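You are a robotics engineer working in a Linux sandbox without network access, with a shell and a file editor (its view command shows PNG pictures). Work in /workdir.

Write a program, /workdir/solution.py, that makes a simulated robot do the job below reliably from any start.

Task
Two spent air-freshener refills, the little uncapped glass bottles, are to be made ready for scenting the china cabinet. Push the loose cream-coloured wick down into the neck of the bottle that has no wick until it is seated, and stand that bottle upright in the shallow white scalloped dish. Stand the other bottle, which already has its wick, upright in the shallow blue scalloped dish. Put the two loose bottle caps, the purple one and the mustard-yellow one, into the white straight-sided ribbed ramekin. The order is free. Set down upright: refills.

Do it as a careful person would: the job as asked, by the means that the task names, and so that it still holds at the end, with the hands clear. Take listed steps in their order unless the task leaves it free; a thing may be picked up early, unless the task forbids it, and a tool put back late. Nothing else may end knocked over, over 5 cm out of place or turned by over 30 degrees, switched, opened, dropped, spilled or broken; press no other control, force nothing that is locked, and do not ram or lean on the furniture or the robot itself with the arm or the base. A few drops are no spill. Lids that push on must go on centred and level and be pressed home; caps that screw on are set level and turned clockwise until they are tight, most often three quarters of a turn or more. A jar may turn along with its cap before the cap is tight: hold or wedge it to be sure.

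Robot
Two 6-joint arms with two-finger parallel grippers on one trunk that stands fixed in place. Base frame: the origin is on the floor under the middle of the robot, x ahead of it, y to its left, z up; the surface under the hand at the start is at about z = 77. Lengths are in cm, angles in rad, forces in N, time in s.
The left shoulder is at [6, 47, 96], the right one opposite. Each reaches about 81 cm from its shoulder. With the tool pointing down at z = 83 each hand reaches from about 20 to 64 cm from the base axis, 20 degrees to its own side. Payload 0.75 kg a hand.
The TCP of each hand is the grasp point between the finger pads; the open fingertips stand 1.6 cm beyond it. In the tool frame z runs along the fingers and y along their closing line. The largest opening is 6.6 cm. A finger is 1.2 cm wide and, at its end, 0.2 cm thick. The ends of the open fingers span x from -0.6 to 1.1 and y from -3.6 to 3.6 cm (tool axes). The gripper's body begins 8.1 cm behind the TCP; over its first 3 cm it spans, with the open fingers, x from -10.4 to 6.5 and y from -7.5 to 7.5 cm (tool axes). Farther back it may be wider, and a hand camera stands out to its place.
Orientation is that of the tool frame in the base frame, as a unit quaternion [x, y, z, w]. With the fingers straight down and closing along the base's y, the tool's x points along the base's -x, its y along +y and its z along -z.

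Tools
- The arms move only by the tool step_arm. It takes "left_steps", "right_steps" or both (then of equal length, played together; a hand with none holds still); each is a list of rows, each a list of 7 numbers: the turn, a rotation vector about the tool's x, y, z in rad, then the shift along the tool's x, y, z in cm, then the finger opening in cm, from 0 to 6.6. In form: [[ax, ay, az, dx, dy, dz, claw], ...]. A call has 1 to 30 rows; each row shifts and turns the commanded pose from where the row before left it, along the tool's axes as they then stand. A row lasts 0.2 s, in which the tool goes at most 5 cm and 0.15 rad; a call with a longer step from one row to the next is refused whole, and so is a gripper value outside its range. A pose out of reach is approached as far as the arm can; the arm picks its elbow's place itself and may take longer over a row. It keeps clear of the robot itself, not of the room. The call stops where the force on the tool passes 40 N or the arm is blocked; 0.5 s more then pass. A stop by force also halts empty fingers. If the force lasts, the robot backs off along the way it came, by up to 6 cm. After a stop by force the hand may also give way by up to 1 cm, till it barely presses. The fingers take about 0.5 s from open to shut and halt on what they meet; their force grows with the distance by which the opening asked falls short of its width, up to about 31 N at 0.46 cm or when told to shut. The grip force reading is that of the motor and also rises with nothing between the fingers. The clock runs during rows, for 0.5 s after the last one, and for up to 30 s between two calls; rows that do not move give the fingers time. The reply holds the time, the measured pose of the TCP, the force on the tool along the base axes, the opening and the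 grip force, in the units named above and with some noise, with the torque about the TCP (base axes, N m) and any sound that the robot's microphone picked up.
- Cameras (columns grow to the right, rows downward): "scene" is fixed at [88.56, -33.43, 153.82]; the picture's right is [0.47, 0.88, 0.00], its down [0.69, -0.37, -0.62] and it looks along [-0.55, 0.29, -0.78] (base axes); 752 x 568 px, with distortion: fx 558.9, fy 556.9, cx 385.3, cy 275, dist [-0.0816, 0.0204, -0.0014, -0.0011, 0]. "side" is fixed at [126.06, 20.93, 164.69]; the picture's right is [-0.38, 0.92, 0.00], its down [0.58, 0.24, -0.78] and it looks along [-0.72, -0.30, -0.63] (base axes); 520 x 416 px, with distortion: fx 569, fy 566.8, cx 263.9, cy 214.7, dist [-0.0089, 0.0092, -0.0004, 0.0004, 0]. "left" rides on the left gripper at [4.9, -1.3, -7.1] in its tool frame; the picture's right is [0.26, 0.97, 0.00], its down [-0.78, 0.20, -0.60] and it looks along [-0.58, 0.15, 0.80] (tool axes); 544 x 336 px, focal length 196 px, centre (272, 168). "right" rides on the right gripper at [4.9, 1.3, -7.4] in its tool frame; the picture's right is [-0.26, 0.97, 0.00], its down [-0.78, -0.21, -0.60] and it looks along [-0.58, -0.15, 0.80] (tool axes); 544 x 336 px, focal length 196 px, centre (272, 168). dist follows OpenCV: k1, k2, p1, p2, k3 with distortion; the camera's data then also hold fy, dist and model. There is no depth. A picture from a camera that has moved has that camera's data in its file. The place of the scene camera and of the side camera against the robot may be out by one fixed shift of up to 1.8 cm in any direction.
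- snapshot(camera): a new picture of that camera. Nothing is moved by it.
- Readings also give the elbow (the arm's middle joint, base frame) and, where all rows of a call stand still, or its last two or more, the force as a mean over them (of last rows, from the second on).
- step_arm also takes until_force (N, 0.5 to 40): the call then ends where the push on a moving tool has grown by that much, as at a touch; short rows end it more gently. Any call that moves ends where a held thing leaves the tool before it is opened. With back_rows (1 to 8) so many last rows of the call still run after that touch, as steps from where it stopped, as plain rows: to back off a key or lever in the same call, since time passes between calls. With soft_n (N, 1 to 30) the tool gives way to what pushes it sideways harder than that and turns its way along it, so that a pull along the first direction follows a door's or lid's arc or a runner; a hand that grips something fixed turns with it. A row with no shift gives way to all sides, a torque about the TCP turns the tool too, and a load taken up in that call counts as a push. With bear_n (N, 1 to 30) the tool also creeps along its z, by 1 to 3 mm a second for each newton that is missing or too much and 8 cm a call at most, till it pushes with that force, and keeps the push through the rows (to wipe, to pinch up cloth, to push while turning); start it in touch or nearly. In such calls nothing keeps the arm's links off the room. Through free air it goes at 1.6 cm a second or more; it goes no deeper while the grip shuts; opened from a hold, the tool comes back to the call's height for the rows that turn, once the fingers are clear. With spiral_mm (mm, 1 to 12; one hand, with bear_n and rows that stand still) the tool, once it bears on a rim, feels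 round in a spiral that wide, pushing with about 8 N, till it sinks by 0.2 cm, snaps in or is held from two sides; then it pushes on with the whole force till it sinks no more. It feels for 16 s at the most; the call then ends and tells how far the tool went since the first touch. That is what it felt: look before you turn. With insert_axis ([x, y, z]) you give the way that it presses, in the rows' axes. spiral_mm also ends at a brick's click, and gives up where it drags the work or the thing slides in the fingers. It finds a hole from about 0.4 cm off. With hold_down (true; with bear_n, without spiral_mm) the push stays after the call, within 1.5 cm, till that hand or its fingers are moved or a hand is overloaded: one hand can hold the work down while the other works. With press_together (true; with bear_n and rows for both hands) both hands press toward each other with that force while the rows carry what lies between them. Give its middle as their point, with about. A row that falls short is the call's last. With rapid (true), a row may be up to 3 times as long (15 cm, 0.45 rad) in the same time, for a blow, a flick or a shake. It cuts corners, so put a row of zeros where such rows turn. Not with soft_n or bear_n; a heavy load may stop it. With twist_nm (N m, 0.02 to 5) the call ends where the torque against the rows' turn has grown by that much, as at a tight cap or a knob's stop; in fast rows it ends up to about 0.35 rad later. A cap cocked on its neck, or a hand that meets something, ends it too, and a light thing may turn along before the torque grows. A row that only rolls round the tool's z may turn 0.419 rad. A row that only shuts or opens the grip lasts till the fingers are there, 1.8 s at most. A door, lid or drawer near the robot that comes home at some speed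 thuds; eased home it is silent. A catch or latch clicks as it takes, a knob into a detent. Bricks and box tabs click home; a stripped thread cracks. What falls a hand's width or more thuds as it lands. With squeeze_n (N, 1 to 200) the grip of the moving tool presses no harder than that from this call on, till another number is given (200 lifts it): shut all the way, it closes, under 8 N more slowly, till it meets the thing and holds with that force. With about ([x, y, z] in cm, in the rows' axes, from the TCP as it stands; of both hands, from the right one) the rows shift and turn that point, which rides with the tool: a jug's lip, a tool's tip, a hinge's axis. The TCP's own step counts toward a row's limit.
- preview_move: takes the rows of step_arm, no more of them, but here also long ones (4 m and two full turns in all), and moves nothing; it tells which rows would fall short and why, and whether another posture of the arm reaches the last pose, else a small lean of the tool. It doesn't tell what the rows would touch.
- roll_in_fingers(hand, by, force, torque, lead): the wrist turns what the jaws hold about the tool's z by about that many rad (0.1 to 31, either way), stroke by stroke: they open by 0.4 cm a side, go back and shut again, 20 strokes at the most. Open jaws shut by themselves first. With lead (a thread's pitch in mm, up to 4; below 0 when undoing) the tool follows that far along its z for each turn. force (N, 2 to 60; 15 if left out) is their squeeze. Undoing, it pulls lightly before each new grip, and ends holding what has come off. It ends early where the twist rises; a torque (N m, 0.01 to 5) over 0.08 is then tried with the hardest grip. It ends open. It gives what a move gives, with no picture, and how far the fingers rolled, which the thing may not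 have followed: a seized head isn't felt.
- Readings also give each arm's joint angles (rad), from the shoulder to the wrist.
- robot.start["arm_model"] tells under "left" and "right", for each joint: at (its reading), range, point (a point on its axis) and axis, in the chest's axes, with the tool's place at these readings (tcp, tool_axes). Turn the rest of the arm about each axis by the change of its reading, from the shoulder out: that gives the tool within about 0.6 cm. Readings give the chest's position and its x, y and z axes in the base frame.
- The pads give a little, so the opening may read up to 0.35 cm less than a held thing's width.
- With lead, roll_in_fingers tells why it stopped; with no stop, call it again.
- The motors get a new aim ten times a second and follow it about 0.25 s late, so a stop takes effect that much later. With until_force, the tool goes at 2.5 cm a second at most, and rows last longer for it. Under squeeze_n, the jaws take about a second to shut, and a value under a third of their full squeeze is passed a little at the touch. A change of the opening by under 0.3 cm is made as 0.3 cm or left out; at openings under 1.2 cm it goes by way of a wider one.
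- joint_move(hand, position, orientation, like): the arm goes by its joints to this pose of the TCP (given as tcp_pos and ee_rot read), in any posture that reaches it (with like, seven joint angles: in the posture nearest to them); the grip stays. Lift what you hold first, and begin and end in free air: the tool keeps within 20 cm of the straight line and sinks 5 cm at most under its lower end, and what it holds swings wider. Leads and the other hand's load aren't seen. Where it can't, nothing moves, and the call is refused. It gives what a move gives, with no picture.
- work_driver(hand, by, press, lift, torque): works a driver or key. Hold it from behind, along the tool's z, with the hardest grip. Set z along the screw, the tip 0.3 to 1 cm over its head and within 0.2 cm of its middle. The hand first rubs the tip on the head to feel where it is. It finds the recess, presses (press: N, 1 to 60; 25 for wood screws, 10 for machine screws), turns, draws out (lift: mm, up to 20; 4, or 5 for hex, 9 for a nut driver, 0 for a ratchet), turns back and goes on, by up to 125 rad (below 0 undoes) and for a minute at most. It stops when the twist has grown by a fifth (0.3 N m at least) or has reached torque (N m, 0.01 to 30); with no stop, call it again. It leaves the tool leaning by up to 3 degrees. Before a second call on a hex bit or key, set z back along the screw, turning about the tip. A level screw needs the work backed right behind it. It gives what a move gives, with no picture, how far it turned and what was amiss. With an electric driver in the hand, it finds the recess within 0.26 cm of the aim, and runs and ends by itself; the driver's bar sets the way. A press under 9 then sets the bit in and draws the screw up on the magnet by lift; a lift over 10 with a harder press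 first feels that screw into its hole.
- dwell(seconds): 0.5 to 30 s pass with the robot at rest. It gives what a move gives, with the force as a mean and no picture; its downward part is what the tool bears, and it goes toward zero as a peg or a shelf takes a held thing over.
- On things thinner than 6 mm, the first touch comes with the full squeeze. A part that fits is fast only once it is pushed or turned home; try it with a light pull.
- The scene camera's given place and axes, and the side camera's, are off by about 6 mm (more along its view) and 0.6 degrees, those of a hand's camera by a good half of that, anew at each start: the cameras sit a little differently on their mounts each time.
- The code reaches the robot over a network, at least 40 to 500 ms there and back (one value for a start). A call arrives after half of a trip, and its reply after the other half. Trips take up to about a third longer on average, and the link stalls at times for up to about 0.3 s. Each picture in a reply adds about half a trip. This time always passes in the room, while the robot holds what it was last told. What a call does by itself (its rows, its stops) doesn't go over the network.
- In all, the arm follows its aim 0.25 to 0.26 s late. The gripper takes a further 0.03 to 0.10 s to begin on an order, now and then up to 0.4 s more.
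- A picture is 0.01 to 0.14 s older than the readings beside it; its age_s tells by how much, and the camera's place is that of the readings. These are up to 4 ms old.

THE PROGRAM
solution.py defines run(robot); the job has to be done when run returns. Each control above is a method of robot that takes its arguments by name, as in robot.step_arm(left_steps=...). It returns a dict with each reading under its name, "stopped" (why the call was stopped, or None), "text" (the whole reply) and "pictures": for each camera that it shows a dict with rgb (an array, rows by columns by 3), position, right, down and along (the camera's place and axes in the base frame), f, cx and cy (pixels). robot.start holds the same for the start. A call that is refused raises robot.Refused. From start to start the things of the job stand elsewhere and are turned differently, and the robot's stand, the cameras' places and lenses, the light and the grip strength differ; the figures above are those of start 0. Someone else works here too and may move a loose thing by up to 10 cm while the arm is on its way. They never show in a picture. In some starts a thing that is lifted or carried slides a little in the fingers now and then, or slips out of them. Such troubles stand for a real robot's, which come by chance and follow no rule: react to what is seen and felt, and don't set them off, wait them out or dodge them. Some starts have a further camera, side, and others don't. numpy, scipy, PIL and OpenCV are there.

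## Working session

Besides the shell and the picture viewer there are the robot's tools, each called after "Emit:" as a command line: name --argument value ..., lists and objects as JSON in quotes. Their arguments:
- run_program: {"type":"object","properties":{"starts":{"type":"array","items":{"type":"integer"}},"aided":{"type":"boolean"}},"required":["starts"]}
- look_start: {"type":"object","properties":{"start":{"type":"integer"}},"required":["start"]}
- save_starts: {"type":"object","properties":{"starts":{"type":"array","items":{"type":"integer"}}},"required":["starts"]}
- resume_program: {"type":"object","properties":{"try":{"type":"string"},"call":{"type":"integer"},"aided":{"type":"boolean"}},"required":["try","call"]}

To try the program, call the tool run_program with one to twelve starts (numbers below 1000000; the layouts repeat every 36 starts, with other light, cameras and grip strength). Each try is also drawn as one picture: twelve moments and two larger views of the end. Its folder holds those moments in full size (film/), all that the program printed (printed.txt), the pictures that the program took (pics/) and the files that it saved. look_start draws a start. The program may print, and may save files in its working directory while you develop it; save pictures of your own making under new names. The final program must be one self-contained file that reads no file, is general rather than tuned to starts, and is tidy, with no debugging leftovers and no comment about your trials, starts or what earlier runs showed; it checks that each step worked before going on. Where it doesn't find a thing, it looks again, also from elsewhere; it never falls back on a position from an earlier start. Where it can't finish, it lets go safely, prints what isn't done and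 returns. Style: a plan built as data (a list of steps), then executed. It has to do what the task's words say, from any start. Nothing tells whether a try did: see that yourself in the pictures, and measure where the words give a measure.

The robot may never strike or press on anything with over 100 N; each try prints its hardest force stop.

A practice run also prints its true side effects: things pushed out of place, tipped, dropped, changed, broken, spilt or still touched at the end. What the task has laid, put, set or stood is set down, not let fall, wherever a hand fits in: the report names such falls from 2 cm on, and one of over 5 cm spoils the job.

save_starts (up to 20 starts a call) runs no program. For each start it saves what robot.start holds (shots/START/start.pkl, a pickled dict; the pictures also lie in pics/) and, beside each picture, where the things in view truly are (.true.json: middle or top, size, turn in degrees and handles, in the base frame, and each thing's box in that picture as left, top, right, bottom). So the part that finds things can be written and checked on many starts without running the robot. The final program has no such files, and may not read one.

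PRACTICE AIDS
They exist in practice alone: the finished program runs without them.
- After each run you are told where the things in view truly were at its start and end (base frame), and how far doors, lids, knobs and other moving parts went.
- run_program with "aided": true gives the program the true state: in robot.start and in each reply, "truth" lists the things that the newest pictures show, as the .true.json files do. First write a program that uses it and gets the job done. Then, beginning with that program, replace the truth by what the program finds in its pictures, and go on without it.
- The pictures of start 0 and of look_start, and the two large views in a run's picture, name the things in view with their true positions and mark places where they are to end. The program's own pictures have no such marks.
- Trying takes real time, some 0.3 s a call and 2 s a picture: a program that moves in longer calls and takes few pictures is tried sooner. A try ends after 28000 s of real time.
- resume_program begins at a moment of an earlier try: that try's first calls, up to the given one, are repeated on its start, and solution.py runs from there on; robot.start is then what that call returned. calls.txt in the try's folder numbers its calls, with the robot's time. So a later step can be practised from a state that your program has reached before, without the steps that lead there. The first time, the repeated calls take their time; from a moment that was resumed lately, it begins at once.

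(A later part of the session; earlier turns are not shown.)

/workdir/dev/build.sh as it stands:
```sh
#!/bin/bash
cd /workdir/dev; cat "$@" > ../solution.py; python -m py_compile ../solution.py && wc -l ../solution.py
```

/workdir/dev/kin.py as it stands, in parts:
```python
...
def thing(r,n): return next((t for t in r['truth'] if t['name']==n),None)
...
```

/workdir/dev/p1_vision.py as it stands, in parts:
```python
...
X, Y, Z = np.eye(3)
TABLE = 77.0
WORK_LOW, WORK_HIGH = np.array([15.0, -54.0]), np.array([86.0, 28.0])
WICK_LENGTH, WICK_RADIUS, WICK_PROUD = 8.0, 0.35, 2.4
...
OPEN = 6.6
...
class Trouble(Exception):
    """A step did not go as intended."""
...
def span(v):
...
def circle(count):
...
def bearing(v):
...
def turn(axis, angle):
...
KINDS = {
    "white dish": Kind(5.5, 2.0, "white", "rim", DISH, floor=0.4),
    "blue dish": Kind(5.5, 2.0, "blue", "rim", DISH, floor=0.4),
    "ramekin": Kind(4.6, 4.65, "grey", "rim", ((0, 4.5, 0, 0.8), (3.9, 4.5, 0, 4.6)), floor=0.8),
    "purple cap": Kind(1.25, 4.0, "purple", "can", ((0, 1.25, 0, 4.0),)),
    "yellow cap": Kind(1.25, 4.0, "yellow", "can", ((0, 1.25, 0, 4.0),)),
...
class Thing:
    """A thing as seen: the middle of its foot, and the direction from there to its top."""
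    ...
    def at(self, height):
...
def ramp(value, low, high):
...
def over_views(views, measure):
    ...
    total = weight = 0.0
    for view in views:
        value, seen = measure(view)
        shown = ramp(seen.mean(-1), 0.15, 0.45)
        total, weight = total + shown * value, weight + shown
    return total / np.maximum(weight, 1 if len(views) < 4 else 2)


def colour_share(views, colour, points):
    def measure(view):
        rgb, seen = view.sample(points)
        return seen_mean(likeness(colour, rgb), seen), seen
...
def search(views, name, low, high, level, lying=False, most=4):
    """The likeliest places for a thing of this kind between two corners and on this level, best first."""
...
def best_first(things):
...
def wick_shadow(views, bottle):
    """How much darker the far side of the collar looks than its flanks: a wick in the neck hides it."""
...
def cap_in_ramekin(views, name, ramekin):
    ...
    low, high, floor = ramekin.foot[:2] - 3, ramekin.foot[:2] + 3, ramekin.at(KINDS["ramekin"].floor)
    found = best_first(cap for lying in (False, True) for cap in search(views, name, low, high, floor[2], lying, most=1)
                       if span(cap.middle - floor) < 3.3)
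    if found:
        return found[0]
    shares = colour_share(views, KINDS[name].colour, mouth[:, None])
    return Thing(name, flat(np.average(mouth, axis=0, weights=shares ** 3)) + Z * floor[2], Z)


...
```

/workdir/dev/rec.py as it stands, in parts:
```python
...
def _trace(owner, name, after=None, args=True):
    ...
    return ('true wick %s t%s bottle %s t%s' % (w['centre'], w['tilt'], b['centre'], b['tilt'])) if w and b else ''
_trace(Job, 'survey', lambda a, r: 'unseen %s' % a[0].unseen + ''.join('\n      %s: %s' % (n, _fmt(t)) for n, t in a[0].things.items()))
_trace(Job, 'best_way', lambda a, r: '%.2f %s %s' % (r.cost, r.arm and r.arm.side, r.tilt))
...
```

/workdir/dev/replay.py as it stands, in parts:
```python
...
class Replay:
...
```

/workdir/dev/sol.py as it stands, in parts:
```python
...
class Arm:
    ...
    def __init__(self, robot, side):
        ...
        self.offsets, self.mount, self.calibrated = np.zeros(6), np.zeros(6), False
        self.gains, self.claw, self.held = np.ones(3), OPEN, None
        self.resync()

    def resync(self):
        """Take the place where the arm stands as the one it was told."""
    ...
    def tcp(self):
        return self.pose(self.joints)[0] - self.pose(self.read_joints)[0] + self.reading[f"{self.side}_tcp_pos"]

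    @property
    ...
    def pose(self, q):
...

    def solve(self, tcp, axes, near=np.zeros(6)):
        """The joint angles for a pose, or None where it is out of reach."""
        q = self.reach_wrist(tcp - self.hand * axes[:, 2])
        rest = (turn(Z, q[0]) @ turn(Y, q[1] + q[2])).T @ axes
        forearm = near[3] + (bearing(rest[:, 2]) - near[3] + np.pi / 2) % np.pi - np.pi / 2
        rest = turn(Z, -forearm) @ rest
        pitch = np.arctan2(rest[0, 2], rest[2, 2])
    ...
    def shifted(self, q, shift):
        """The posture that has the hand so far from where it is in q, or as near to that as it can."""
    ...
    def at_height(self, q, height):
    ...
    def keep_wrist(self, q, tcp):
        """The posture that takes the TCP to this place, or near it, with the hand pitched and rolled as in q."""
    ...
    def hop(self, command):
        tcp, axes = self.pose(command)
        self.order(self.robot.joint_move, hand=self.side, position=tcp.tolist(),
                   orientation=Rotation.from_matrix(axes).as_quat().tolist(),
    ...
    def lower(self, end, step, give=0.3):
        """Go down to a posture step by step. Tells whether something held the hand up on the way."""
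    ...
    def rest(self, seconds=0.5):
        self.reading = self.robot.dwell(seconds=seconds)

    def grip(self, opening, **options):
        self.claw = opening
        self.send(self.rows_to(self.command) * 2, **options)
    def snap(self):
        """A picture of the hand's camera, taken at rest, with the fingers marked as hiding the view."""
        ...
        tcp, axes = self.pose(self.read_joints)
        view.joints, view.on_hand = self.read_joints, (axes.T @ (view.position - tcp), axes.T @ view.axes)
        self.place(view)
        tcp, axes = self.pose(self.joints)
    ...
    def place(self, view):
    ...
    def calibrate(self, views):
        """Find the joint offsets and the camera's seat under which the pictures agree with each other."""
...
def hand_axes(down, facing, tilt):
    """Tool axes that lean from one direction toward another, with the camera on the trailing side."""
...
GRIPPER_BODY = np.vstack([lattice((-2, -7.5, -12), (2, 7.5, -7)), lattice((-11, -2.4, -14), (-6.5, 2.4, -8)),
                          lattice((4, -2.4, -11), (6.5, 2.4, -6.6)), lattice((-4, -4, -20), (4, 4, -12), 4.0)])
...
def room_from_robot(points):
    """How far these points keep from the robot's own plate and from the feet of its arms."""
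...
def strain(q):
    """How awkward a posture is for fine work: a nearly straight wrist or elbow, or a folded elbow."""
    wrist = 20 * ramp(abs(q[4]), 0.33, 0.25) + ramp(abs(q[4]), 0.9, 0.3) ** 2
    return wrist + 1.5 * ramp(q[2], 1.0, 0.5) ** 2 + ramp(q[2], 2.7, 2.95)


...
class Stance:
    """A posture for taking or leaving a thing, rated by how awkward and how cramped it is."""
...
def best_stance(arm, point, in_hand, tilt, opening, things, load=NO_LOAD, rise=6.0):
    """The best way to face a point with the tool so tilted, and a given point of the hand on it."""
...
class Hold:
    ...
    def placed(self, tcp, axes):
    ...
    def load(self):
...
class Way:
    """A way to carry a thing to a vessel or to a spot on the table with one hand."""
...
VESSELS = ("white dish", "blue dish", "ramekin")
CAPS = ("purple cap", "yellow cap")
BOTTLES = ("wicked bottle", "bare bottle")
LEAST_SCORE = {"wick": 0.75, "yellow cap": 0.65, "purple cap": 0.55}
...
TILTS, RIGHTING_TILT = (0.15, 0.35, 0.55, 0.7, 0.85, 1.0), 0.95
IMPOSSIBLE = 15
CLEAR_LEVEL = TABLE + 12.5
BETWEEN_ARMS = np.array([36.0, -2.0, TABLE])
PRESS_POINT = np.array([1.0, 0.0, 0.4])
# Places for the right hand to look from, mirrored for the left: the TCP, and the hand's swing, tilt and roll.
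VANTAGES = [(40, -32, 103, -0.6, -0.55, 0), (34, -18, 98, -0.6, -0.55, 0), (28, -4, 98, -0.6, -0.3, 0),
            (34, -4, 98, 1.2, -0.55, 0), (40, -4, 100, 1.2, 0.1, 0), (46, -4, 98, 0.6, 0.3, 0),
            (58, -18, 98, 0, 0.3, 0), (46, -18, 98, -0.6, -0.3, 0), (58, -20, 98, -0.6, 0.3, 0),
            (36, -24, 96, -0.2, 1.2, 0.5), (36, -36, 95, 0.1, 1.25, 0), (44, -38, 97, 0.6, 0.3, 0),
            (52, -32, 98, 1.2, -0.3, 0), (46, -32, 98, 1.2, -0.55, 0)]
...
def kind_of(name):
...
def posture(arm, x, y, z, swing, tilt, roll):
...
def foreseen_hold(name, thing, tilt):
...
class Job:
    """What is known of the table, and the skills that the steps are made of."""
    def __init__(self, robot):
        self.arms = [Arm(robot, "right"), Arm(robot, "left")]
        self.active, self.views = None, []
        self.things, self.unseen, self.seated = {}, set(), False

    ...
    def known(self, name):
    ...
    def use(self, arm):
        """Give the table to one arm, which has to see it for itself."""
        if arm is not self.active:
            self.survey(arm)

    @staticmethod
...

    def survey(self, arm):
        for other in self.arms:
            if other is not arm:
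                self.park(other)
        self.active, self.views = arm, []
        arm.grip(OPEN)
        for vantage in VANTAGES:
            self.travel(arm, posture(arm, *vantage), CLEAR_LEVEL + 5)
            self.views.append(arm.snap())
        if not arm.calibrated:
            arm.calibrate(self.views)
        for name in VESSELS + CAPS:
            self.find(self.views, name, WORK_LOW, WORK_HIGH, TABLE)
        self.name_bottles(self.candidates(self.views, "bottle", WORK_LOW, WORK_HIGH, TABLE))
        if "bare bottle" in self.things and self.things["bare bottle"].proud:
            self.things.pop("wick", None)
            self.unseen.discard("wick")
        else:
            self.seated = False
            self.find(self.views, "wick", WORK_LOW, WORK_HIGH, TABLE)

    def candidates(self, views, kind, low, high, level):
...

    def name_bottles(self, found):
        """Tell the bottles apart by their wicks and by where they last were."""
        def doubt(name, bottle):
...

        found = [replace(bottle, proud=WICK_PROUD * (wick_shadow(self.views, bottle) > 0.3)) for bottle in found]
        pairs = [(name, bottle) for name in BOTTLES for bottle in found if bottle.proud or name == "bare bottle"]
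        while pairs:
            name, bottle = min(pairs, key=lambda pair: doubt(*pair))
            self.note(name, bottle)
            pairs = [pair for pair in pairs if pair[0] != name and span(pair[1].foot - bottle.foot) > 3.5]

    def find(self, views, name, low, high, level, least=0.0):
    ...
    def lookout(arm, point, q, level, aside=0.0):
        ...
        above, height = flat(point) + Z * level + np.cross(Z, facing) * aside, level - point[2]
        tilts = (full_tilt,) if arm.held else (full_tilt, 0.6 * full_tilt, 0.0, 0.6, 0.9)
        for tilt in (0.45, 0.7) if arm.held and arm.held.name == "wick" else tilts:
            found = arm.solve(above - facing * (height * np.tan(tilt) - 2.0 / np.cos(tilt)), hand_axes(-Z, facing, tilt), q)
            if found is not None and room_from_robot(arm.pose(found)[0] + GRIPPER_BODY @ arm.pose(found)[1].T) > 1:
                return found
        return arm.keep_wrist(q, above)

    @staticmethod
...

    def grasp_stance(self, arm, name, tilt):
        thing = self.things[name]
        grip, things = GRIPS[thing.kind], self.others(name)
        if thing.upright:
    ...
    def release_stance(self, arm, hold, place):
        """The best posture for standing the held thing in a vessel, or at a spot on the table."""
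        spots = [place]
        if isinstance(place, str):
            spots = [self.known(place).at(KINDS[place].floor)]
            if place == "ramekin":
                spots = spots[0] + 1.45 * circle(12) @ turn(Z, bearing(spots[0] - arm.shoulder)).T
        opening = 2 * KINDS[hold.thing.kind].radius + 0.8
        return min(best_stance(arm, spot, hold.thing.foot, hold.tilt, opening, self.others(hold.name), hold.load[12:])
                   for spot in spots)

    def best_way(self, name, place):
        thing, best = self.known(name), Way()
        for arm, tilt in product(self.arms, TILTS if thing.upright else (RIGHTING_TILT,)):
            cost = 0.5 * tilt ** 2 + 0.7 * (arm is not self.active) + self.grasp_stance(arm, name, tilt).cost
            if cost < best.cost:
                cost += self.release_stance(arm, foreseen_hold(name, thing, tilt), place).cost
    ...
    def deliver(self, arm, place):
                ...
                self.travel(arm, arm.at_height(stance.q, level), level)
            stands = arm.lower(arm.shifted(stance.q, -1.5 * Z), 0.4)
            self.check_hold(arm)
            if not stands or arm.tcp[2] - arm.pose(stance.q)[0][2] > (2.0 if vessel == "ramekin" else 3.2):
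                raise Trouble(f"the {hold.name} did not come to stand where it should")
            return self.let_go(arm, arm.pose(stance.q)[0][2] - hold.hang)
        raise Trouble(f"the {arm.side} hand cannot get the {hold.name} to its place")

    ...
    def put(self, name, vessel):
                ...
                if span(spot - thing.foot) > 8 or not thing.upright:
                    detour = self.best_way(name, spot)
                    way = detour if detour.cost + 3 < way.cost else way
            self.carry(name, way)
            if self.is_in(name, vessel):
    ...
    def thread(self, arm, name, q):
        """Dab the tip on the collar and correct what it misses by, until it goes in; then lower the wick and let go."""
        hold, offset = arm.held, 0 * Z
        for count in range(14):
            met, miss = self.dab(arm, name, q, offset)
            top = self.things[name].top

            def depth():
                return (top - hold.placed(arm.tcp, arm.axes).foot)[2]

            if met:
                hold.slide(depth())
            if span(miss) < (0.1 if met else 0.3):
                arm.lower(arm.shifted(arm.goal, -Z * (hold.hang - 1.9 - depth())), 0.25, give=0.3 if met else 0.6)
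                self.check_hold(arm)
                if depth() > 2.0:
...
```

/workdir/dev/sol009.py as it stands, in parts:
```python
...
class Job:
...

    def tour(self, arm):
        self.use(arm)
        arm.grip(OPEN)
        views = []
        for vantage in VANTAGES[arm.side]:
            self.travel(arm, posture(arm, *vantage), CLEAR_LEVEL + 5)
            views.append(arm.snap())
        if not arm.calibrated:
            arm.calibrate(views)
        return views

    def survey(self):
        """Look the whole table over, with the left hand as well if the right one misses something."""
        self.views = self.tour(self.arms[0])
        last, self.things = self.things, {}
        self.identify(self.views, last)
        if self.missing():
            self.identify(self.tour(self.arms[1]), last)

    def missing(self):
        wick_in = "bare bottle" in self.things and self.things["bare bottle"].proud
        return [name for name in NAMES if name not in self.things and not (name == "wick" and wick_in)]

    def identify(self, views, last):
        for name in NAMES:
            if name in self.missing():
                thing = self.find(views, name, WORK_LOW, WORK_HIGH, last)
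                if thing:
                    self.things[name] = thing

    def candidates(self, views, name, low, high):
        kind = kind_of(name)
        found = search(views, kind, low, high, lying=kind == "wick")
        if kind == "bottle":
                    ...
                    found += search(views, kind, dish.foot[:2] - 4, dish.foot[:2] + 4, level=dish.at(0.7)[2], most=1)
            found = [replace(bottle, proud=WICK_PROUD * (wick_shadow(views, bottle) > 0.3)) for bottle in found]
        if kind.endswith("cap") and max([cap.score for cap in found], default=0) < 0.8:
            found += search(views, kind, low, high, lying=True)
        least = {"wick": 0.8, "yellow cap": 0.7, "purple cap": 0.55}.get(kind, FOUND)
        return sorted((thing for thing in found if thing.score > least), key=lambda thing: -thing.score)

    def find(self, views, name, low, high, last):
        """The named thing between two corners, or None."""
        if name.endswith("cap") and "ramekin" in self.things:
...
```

```bash
cd /workdir/dev; python - <<'E'
def sub(path, pairs):
    s=open(path).read()
    for a,b in pairs:
        assert s.count(a)==1,(path,a,s.count(a))
        s=s.replace(a,b)
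    open(path,'w').write(s)
sub('p1_vision.py',[('''    found = best_first(cap for lying in (False, True) for cap in search(views, name, low, high, floor[2], lying, most=1)
                       if span(cap.middle - floor) < 3.3)
    if found:
        return found[0]
''','''    for lying in (False, True):
        for cap in search(views, name, low, high, floor[2], lying, most=1):
            if span(cap.middle - floor) < 3.3 and cap.score > 0.35:
                return cap
''')])
sub('p2_arm.py',[
('''        self.gains, self.claw, self.held = np.ones(3), OPEN, None
''','''        self.displaced, self.gains, self.claw, self.held = np.zeros(3), np.ones(3), OPEN, None
'''),
('''        return self.pose(self.joints)[0] - self.pose(self.read_joints)[0] + self.reading[f"{self.side}_tcp_pos"]
''','''        read = self.displaced + self.reading[f"{self.side}_tcp_pos"]
        return read + self.pose(self.joints)[0] - self.pose(self.read_joints)[0]
'''),
('''    def solve(self, tcp, axes, near=np.zeros(6)):
        """The joint angles for a pose, or None where it is out of reach."""
''','''    def solve(self, tcp, axes, near=None):
        """The joint angles for a pose, or None if out of reach; the wrist is bent as in near, or else mostly down."""
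'''),
('''        forearm = near[3] + (bearing(rest[:, 2]) - near[3] + np.pi / 2) % np.pi - np.pi / 2
''','''        forearm = bearing(rest[:, 2])
        wanted = forearm * (abs(forearm) < 2.3) if near is None else near[3]
        forearm = wanted + (forearm - wanted + np.pi / 2) % np.pi - np.pi / 2
'''),
('position=tcp.tolist(),','position=(tcp - self.displaced).tolist(),'),
('''        self.reading = self.robot.dwell(seconds=seconds)
''','''        self.reading = self.robot.dwell(seconds=seconds)
        if self.reading["stopped"]:
            self.resync()
'''),
('''        view.joints, view.on_hand = self.read_joints, (axes.T @ (view.position - tcp), axes.T @ view.axes)
''','''        view.joints = self.read_joints
        view.on_hand = axes.T @ (view.position + self.displaced - tcp), axes.T @ view.axes
'''),
('''        for view in views:
            self.place(view)

''','''        for view in views:
            self.place(view)

    def displace(self, shift, views):
        """Take the whole arm to stand so far from where it was thought to."""
        self.shoulder, self.displaced = self.shoulder + shift, self.displaced + shift
        for view in views:
            self.place(view)

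'''),
])
sub('p3_plan.py',[
('''    """How awkward a posture is for fine work: a nearly straight wrist or elbow, or a folded elbow."""
    wrist = 20 * ramp(abs(q[4]), 0.33, 0.25) + ramp(abs(q[4]), 0.9, 0.3) ** 2
    return wrist + 1.5 * ramp(q[2], 1.0, 0.5) ** 2 + ramp(q[2], 2.7, 2.95)
''','''    """How awkward a posture is for fine work: a straight, twisted or upturned wrist, or a straight or folded elbow."""
    wrist = 20 * ramp(abs(q[4]), 0.33, 0.25) + ramp(abs(q[4]), 0.9, 0.3) ** 2 + 2 * max(q[4] < 0, ramp(abs(q[3]), 1.8, 2.3))
    return wrist + 4 * ramp(q[2], 1.05, 0.5) ** 2 + ramp(q[2], 2.7, 2.95)
'''),
])
sub('p4_job.py',[
('''VANTAGES = [(40, -32, 103, -0.6, -0.55, 0), (34, -18, 98, -0.6, -0.55, 0), (28, -4, 98, -0.6, -0.3, 0),
            (34, -4, 98, 1.2, -0.55, 0), (40, -4, 100, 1.2, 0.1, 0), (46, -4, 98, 0.6, 0.3, 0),
            (58, -18, 98, 0, 0.3, 0), (46, -18, 98, -0.6, -0.3, 0), (58, -20, 98, -0.6, 0.3, 0),
''','''VANTAGES = [(40, -32, 103, -0.6, -0.55, 0), (34, -18, 98, -0.6, -0.55, 0), (27, -6, 98, -0.6, -0.3, 0),
            (32, -7, 98, 1.2, -0.55, 0), (38, -7, 100, 1.2, 0.1, 0), (44, -6, 98, 0.6, 0.3, 0),
            (56, -19, 98, 0, 0.3, 0), (44, -20, 98, -0.6, -0.3, 0), (56, -21, 98, -0.6, 0.3, 0),
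'''),
('''        self.active, self.views = None, []
''','''        self.views = []
'''),
('''        """Give the table to one arm, which has to see it for itself."""
        if arm is not self.active:
            self.survey(arm)
''','''        """Give the table to one arm, and calibrate that arm if it has not worked yet."""
        self.park(self.arms[arm is self.arms[0]])
        if not arm.calibrated:
            self.tour(arm)
'''),
('''    def survey(self, arm):
        for other in self.arms:
            if other is not arm:
                self.park(other)
        self.active, self.views = arm, []
        arm.grip(OPEN)
        for vantage in VANTAGES:
            self.travel(arm, posture(arm, *vantage), CLEAR_LEVEL + 5)
            self.views.append(arm.snap())
        if not arm.calibrated:
            arm.calibrate(self.views)
        for name in VESSELS + CAPS:
            self.find(self.views, name, WORK_LOW, WORK_HIGH, TABLE)
        self.name_bottles(self.candidates(self.views, "bottle", WORK_LOW, WORK_HIGH, TABLE))
        if "bare bottle" in self.things and self.things["bare bottle"].proud:
            self.things.pop("wick", None)
            self.unseen.discard("wick")
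        else:
            self.seated = False
            self.find(self.views, "wick", WORK_LOW, WORK_HIGH, TABLE)
''','''    def tour(self, arm):
        """Pictures of the table from all round. The first ones of an arm also serve to calibrate it."""
        self.park(self.arms[arm is self.arms[0]])
        arm.grip(OPEN)
        views = []
        for vantage in VANTAGES:
            self.travel(arm, posture(arm, *vantage), CLEAR_LEVEL + 5)
            views.append(arm.snap())
        if not arm.calibrated:
            arm.calibrate(views)
            shifts = [thing.foot - seen.foot for thing in self.things.values() if thing.upright
                      for seen in self.candidates(views, thing.kind, thing.foot[:2] - 4, thing.foot[:2] + 4, TABLE)[:1]]
            if shifts:
                arm.displace(np.median(shifts, axis=0), views)
        return views

    def survey(self, arm):
        """Look for all that has not been seen yet."""
        views = self.tour(arm)
        if arm.side == "right":
            self.views = views
        for name in VESSELS + CAPS:
            if name in self.unseen:
                self.find(views, name, WORK_LOW, WORK_HIGH, TABLE)
        if self.unseen.intersection(BOTTLES):
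            self.find_bottles(views)
        if "bare bottle" in self.things and self.things["bare bottle"].proud:
            self.things.pop("wick", None)
            self.unseen.discard("wick")
        elif "wick" in self.unseen:
            self.seated = False
            self.find(views, "wick", WORK_LOW, WORK_HIGH, TABLE)
'''),
('''    def name_bottles(self, found):
''','''    def find_bottles(self, views):
'''),
('''        found = [replace(bottle, proud=WICK_PROUD * (wick_shadow(self.views, bottle) > 0.3)) for bottle in found]
        pairs = [(name, bottle) for name in BOTTLES for bottle in found if bottle.proud or name == "bare bottle"]
        while pairs:
            name, bottle = min(pairs, key=lambda pair: doubt(*pair))
            self.note(name, bottle)
            pairs = [pair for pair in pairs if pair[0] != name and span(pair[1].foot - bottle.foot) > 3.5]
''','''        found = [replace(bottle, proud=WICK_PROUD * (wick_shadow(views, bottle) > 0.3))
                 for bottle in self.candidates(views, "bottle", WORK_LOW, WORK_HIGH, TABLE)]
        pairs = [(name, bottle) for name in BOTTLES for bottle in found if bottle.proud or name == "bare bottle"]
        for name, bottle in sorted(pairs, key=lambda pair: doubt(*pair)):
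            if name in self.unseen and all(span(bottle.middle - self.things[other].middle) > 3.5
                                           for other in BOTTLES if other not in self.unseen):
                self.note(name, bottle)
'''),
('''        tilts = (full_tilt,) if arm.held else (full_tilt, 0.6 * full_tilt, 0.0, 0.6, 0.9)
        for tilt in (0.45, 0.7) if arm.held and arm.held.name == "wick" else tilts:
            found = arm.solve(above - facing * (height * np.tan(tilt) - 2.0 / np.cos(tilt)), hand_axes(-Z, facing, tilt), q)
            if found is not None and room_from_robot(arm.pose(found)[0] + GRIPPER_BODY @ arm.pose(found)[1].T) > 1:
                return found
        return arm.keep_wrist(q, above)
''','''        best = Stance(IMPOSSIBLE, arm.keep_wrist(q, above))
        tilts = (min(full_tilt, 0.45), 0.3, 0.6, 0.0, 0.75, 0.9)
        for rank, tilt in enumerate((full_tilt,) if arm.held and arm.held.name != "wick" else tilts):
            tcp, axes = above - facing * (height * np.tan(tilt) - 2.0 / np.cos(tilt)), hand_axes(-Z, facing, tilt)
            found = arm.solve(tcp, axes, q)
            if found is not None and room_from_robot(tcp + GRIPPER_BODY @ axes.T) > 1:
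                best = min(best, Stance(0.4 * rank + strain(found), found))
        return best.q
'''),
('''        spots = [place]
        if isinstance(place, str):
            spots = [self.known(place).at(KINDS[place].floor)]
            if place == "ramekin":
                spots = spots[0] + 1.45 * circle(12) @ turn(Z, bearing(spots[0] - arm.shoulder)).T
        opening = 2 * KINDS[hold.thing.kind].radius + 0.8
        return min(best_stance(arm, spot, hold.thing.foot, hold.tilt, opening, self.others(hold.name), hold.load[12:])
                   for spot in spots)
''','''        spots = [self.known(place).at(KINDS[place].floor) if isinstance(place, str) else place]
        if hold.name in CAPS and isinstance(place, str):
            taken = any(self.inside(cap, place) for cap in CAPS if cap != hold.name)
            offsets = np.vstack([1.3 * circle(12), 1.8 * circle(12)]) if taken else 1.7 * X[None]
            spots = spots[0] + CAP_SPARE * Z + offsets @ turn(Z, bearing(spots[0] - arm.shoulder)).T
        opening = 2 * KINDS[hold.thing.kind].radius + 0.8
        return min(best_stance(arm, spot, hold.thing.foot, hold.tilt, opening, self.others(hold.name), hold.load[12:])
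                   for spot in spots)
'''),
('0.7 * (arm is not self.active)','0.7 * (not arm.calibrated)'),
('''            stands = arm.lower(arm.shifted(stance.q, -1.5 * Z), 0.4)
            self.check_hold(arm)
            if not stands or arm.tcp[2] - arm.pose(stance.q)[0][2] > (2.0 if vessel == "ramekin" else 3.2):
                raise Trouble(f"the {hold.name} did not come to stand where it should")
            return self.let_go(arm, arm.pose(stance.q)[0][2] - hold.hang)
''','''            resting = arm.pose(stance.q)[0][2] - CAP_SPARE * (vessel == "ramekin")
            stands = arm.lower(arm.at_height(stance.q, resting - 1.5), 0.4)
            self.check_hold(arm)
            if not stands or arm.tcp[2] - resting > (2.0 if vessel == "ramekin" else 3.2):
                raise Trouble(f"the {hold.name} did not come to stand where it should")
            return self.let_go(arm, resting - hold.hang)
'''),
('''IMPOSSIBLE = 15
''','''IMPOSSIBLE = 15
CAP_SPARE = 1.0
'''),
('''        hold, offset = arm.held, 0 * Z
        for count in range(14):
            met, miss = self.dab(arm, name, q, offset)
            top = self.things[name].top

            def depth():
                return (top - hold.placed(arm.tcp, arm.axes).foot)[2]

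            if met:
''','''        def depth():
            return (self.things[name].top - hold.placed(arm.tcp, arm.axes).foot)[2]

        hold, offset = arm.held, 0 * Z
        for count in range(14):
            met, miss = self.dab(arm, name, q, offset)
            if met:
'''),
])
sub('rec.py',[("_trace(Job, 'survey'","_trace(Arm, 'displace')\n_trace(Job, 'survey'")])
E
cat p1_vision.py p2_arm.py p3_plan.py p4_job.py > sol.py; ls /tmp/w/t_010*; cat > t9.py <<'E'
from t6 import *
from replay import Replay
import time
for run in sys.argv[1:]:
    R=Replay(run); J=S.Job(R); vs,T=loadtour(f'/tmp/w/t_{run}_r.pkl'); J.arms[0].calibrated=True; t0=time.time()
    J.tour=lambda arm: vs; J.take_stock()
    print(run,'%.0fs'%(time.time()-t0),{n[:6]:t.foot[:2].round().astype(int).tolist() for n,t in J.things.items()})
    for st in S.PLAN:
        t0=time.time()
        if st.thing!='wick':
            w=J.best_way(st.thing,st.goal); print('  ',st,round(w.cost,2),w.arm and w.arm.side,w.tilt,'%.1fs'%(time.time()-t0),end=' ')
            if w.cost>5:
                sp=J.free_spot(S.BETWEEN_ARMS,st.thing); w=J.best_way(st.thing,sp); J.things[st.thing].foot=sp; print('relay',sp,round(w.cost,2),w.arm and w.arm.side,w.tilt,end=' ')
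                w=J.best_way(st.thing,st.goal); print('then',round(w.cost,2),w.arm and w.arm.side,w.tilt,end=' ')
            w.arm.calibrated=True; h=S.foreseen_hold(st.thing,J.things[st.thing],w.tilt); q=J.release_stance(w.arm,h,st.goal).q; print(q)
            J.things[st.thing]=h.placed(*w.arm.pose(q)); J.things[st.thing].foot[2]-=st.goal=='ramekin'
        else:
            a=J.arms[0]; h=S.foreseen_hold('wick',J.things['wick'],S.WICK_TILT); b=J.things['bare bottle']; n=J.neck_stance(a,h,'bare bottle')
            print('   wick %.2f neck %.2f'%(J.grasp_stance(a,'wick',S.WICK_TILT).cost,n.cost),n.q,'r %.0f'%S.span(b.foot-a.shoulder))
E
python t9.py 010_start2 010_start5 010_start9 & python t9.py 010_start14 010_start20 010_start33 > /tmp/w/o2.txt; wait; cat /tmp/w/o2.txt
```

```text
/tmp/w/t_010_start14_l.pkl
/tmp/w/t_010_start14_r.pkl
/tmp/w/t_010_start20_l.pkl
/tmp/w/t_010_start20_r.pkl
/tmp/w/t_010_start2_l.pkl
/tmp/w/t_010_start2_r.pkl
/tmp/w/t_010_start33_l.pkl
/tmp/w/t_010_start33_r.pkl
/tmp/w/t_010_start5_l.pkl
/tmp/w/t_010_start5_r.pkl
/tmp/w/t_010_start9_l.pkl
/tmp/w/t_010_start9_r.pkl
010_start2 18s {'white ': [58, -12], 'blue d': [39, 0], 'rameki': [58, 7], 'purple': [47, -9], 'yellow': [67, -26], 'bare b': [42, -39], 'wicked': [47, -15], 'wick': [40, -25]}
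   the purple cap into the ramekin 5.04 left 0.7 0.2s relay [28.  -6.  77.3] 0.48 right 0.15 then 4.28 left 0.55 [-0.65  0.98  0.87 -0.    0.74  0.  ]
   the yellow cap into the ramekin 16.97 right 1.0 0.3s relay [28.  -6.  77.3] 0.88 right 0.55 then 2.78 left 0.35 [-0.65  0.96  0.85 -0.    0.98  0.  ]
   the wicked bottle into the blue dish 0.33 right 0.15 0.1s [ 0.96  0.83  1.13 -0.    1.03  0.  ]
   wick 0.10 neck 0.28 [-0.27  0.32  2.42  1.64  0.96 -2.67] r 37
   the bare bottle into the white dish 1.33 right 0.35 0.1s [ 0.59  0.91  1.01 -0.    0.87  0.  ]
010_start5 20s {'white ': [64, -17], 'blue d': [29, 13], 'rameki': [40, -1], 'purple': [23, -18], 'yellow': [50, -31], 'bare b': [32, -38], 'wicked': [41, -13], 'wick': [34, -23]}
   the purple cap into the ramekin 2.53 right 0.35 0.2s [ 0.93  0.78  1.21 -0.    0.8   0.  ]
   the yellow cap into the ramekin 1.61 right 0.15 2.0s [ 0.92  0.8   1.14  0.05  1.06 -0.34]
   the wicked bottle into the blue dish 1.34 right 0.55 0.1s [ 1.12  0.92  1.05  0.41  0.72 -0.78]
   wick 1.13 neck 0.55 [-0.39  0.28  2.5   1.19  1.15 -2.76] r 28
   the bare bottle into the white dish 1.5 right 0.7 0.1s [ 0.35  0.95  1.06  0.72  0.71 -1.19]
010_start9 18s {'white ': [72, -21], 'blue d': [43, 11], 'rameki': [60, -1], 'purple': [32, -6], 'yellow': [61, -39], 'bare b': [47, -31], 'wicked': [47, -15], 'wick': [40, -25]}
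   the purple cap into the ramekin 15.16 right 1.0 0.1s relay [36.   -2.   77.18] 0.04 right 0.15 then 15.25 right 1.0 [ 0.62  1.06  0.93  1.06  0.37 -1.25]
   the yellow cap into the ramekin 3.99 right 0.7 0.8s [ 0.71  0.98  0.93 -0.    0.53  0.  ]
   the wicked bottle into the blue dish 1.73 right 0.7 0.1s [ 0.93  1.01  0.93  0.44  0.58 -0.66]
   wick 0.00 neck 0.28 [-0.01  0.43  2.17  1.64  0.91 -2.51] r 44
   the bare bottle into the white dish 2.54 right 0.85 0.1s [ 0.46  1.07  0.88 -0.67  0.46  0.87]
010_start14 20s {'white ': [62, -17], 'blue d': [30, 1], 'rameki': [56, 4], 'purple': [32, -22], 'yellow': [65, -28], 'bare b': [48, -25], 'wicked': [45, -14], 'wick': [38, -24]}
   the purple cap into the ramekin 15.59 right 1.0 0.1s relay [41.   -4.   77.41] 0.36 right 0.15 then 4.59 left 0.7 [-0.71  0.92  1.05 -0.    0.47  0.  ]
   the yellow cap into the ramekin 15.5 right 0.85 0.5s relay [41.   -4.   77.42] 0.31 right 0.35 then 2.86 left 0.55 [-0.71  0.87  1.09 -0.    0.64  0.  ]
   the wicked bottle into the blue dish 0.33 right 0.15 0.1s [ 1.11  0.72  1.35 -0.    0.92  0.  ]
   wick 0.00 neck 0.28 [ 0.12  0.48  2.05  1.61  0.89 -2.41] r 48
   the bare bottle into the white dish 1.26 right 0.35 0.1s [ 0.49  0.94  0.95 -0.    0.9   0.  ]
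010_start20 24s {'white ': [58, -16], 'blue d': [32, 12], 'rameki': [51, 6], 'purple': [28, -20], 'yellow': [44, -32], 'bare b': [54, -31], 'wicked': [41, -13], 'wick': [34, -23]}
   the purple cap into the ramekin 5.42 right 0.7 0.1s relay [36.   -2.   76.86] 0.42 right 0.15 then 2.8 left 0.35 [-0.74  0.9   0.98 -0.    0.91  0.  ]
   the yellow cap into the ramekin 15.17 right 0.85 0.8s relay [36.   -2.   76.86] 0.22 right 0.15 then 1.67 left 0.35 [-0.7   0.8   1.18 -0.15  0.83  0.42]
   the wicked bottle into the blue dish 1.35 right 0.55 0.1s [ 1.24  0.93  1.05 -0.41  0.72  0.78]
   wick 0.00 neck 0.28 [ 0.62  0.5   2.04 -1.81  0.77  2.46] r 50
   the bare bottle into the white dish 0.88 right 0.35 0.1s [ 0.54  0.86  1.14 -0.    0.8   0.  ]
010_start33 21s {'white ': [61, -19], 'blue d': [39, 3], 'rameki': [54, 12], 'purple': [32, -8], 'yellow': [68, -33], 'bare b': [61, -38], 'wicked': [46, -14], 'wick': [39, -24]}
   the purple cap into the ramekin 2.44 left 0.35 0.1s [-0.63  0.83  1.11 -0.    0.85  0.  ]
   the yellow cap into the ramekin 29.78 right 1.0 0.4s relay [33.   -8.   77.32] 0.85 right 0.35 then 1.59 left 0.35 [-0.67  0.73  1.3   0.16  0.79 -0.43]
   the wicked bottle into the blue dish 0.84 right 0.35 0.1s [ 0.99  0.8   1.23 -0.    0.76  0.  ]
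   wick 0.00 neck 0.28 [ 0.42  0.58  1.83 -1.71  0.72  2.28] r 55
   the bare bottle into the white dish 0.69 right 0.35 0.1s [ 0.47  0.88  1.07 -0.    0.84  0.  ]
```

```bash
cd /workdir/dev; cat > ed.py <<'E'
def sub(path, pairs):
    s=open(path).read()
    for a,b in pairs:
        assert s.count(a)==1,(path,a,s.count(a))
        s=s.replace(a,b)
    open(path,'w').write(s)
E
python - <<'E'
from ed import sub
sub('p4_job.py',[
('CAP_SPARE = 1.0','CAP_SPARE = 1.4'),
('''        spots = [self.known(place).at(KINDS[place].floor) if isinstance(place, str) else place]
        if hold.name in CAPS and isinstance(place, str):
            taken = any(self.inside(cap, place) for cap in CAPS if cap != hold.name)
            offsets = np.vstack([1.3 * circle(12), 1.8 * circle(12)]) if taken else 1.7 * X[None]
            spots = spots[0] + CAP_SPARE * Z + offsets @ turn(Z, bearing(spots[0] - arm.shoulder)).T
        opening = 2 * KINDS[hold.thing.kind].radius + 0.8
        return min(best_stance(arm, spot, hold.thing.foot, hold.tilt, opening, self.others(hold.name), hold.load[12:])
                   for spot in spots)
''','''        def stance_at(spot, extra=0.0):
            opening = 2 * KINDS[hold.thing.kind].radius + 0.8
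            stance = best_stance(arm, spot, hold.thing.foot, hold.tilt, opening, self.others(hold.name), hold.load[12:])
            return replace(stance, cost=stance.cost + extra)

        spot = self.known(place).at(KINDS[place].floor) if isinstance(place, str) else place
        if not (hold.name in CAPS and isinstance(place, str)):
            return stance_at(spot)
        spot, beyond = spot + CAP_SPARE * Z, turn(Z, bearing(spot - arm.shoulder)).T
        if any(self.inside(cap, place) for cap in CAPS if cap != hold.name):
            return min(stance_at(spot + radius * way @ beyond) for radius in (1.3, 1.8) for way in circle(12))
        return min(stance_at(spot + 1.6 * way @ beyond, 1 - way[0]) for way in circle(8))
'''),
('''    def grasp_stance(self, arm, name, tilt):
        thing = self.things[name]
''','''    def grasp_stance(self, arm, name, tilt, thing=None):
        thing = thing or self.things[name]
'''),
('''    def best_way(self, name, place):
        thing, best = self.known(name), Way()
''','''    def best_way(self, name, place, start=None):
        """The best way to a place, from where the thing is or else from standing at a given spot."""
        thing, best = self.known(name) if start is None else Thing(kind_of(name), start, Z), Way()
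'''),
('self.grasp_stance(arm, name, tilt).cost\n            if cost','self.grasp_stance(arm, name, tilt, thing).cost\n            if cost'),
('''                    detour = self.best_way(name, spot)
                    way = detour if detour.cost + 3 < way.cost else way
''','''                    detour, onward = self.best_way(name, spot), self.best_way(name, vessel, spot)
                    way = detour if max(detour.cost, onward.cost) + 2.5 < way.cost else way
'''),
])
E
cat p1_vision.py p2_arm.py p3_plan.py p4_job.py > sol.py; sed -i "s/J.things\[st.thing\].foot\[2\]-=st.goal=='ramekin'/J.things[st.thing].foot[2]-=1.4*(st.goal=='ramekin')/" t9.py;  python t9.py 010_start2 010_start5 010_start9 | grep cap & python t9.py 010_start14 010_start20 010_start33 | grep cap > /tmp/w/o2.txt; wait; cat /tmp/w/o2.txt
```

```text
   the purple cap into the ramekin 4.46 left 0.7 0.5s [-0.65  0.89  1.1  -0.    0.46  0.  ]
   the yellow cap into the ramekin 16.25 right 1.0 0.4s relay [28.  -6.  77.3] 0.88 right 0.55 then 1.78 left 0.55 [-0.65  0.83  1.16 -0.    0.61  0.  ]
   the purple cap into the ramekin 2.11 right 0.35 1.0s [ 0.93  0.77  1.22 -0.    0.81  0.  ]
   the yellow cap into the ramekin 1.67 right 0.15 2.0s [ 0.93  0.77  1.18 -0.    1.04  0.  ]
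   the purple cap into the ramekin 3.78 right 0.85 0.4s [ 0.71  1.04  0.86 -0.    0.38  0.  ]
   the yellow cap into the ramekin 2.79 right 0.7 0.7s [ 0.68  0.96  0.96  0.23  0.54 -0.34]
   the purple cap into the ramekin 4.44 right 0.85 0.2s [ 0.79  1.1   0.74 -0.    0.45  0.  ]
   the yellow cap into the ramekin 3.03 right 0.7 0.6s [ 0.79  1.    0.88 -0.    0.57  0.  ]
   the purple cap into the ramekin 3.6 right 0.85 0.6s [ 0.83  1.01  0.95  0.41  0.37 -0.51]
   the yellow cap into the ramekin 2.79 right 0.55 0.8s [ 0.87  0.99  0.85 -0.    0.75  0.  ]
   the purple cap into the ramekin 2.01 left 0.35 0.7s [-0.63  0.82  1.12 -0.    0.86  0.  ]
   the yellow cap into the ramekin 17.81 right 1.0 0.4s relay [33.   -8.   77.32] 0.85 right 0.35 then 1.56 left 0.35 [-0.63  0.7   1.34 -0.    0.75  0.  ]
```

```bash
cd /workdir/dev; ./build.sh p1_vision.py p2_arm.py p3_plan.py p4_job.py rec.py
```

```text
1588 ../solution.py
```

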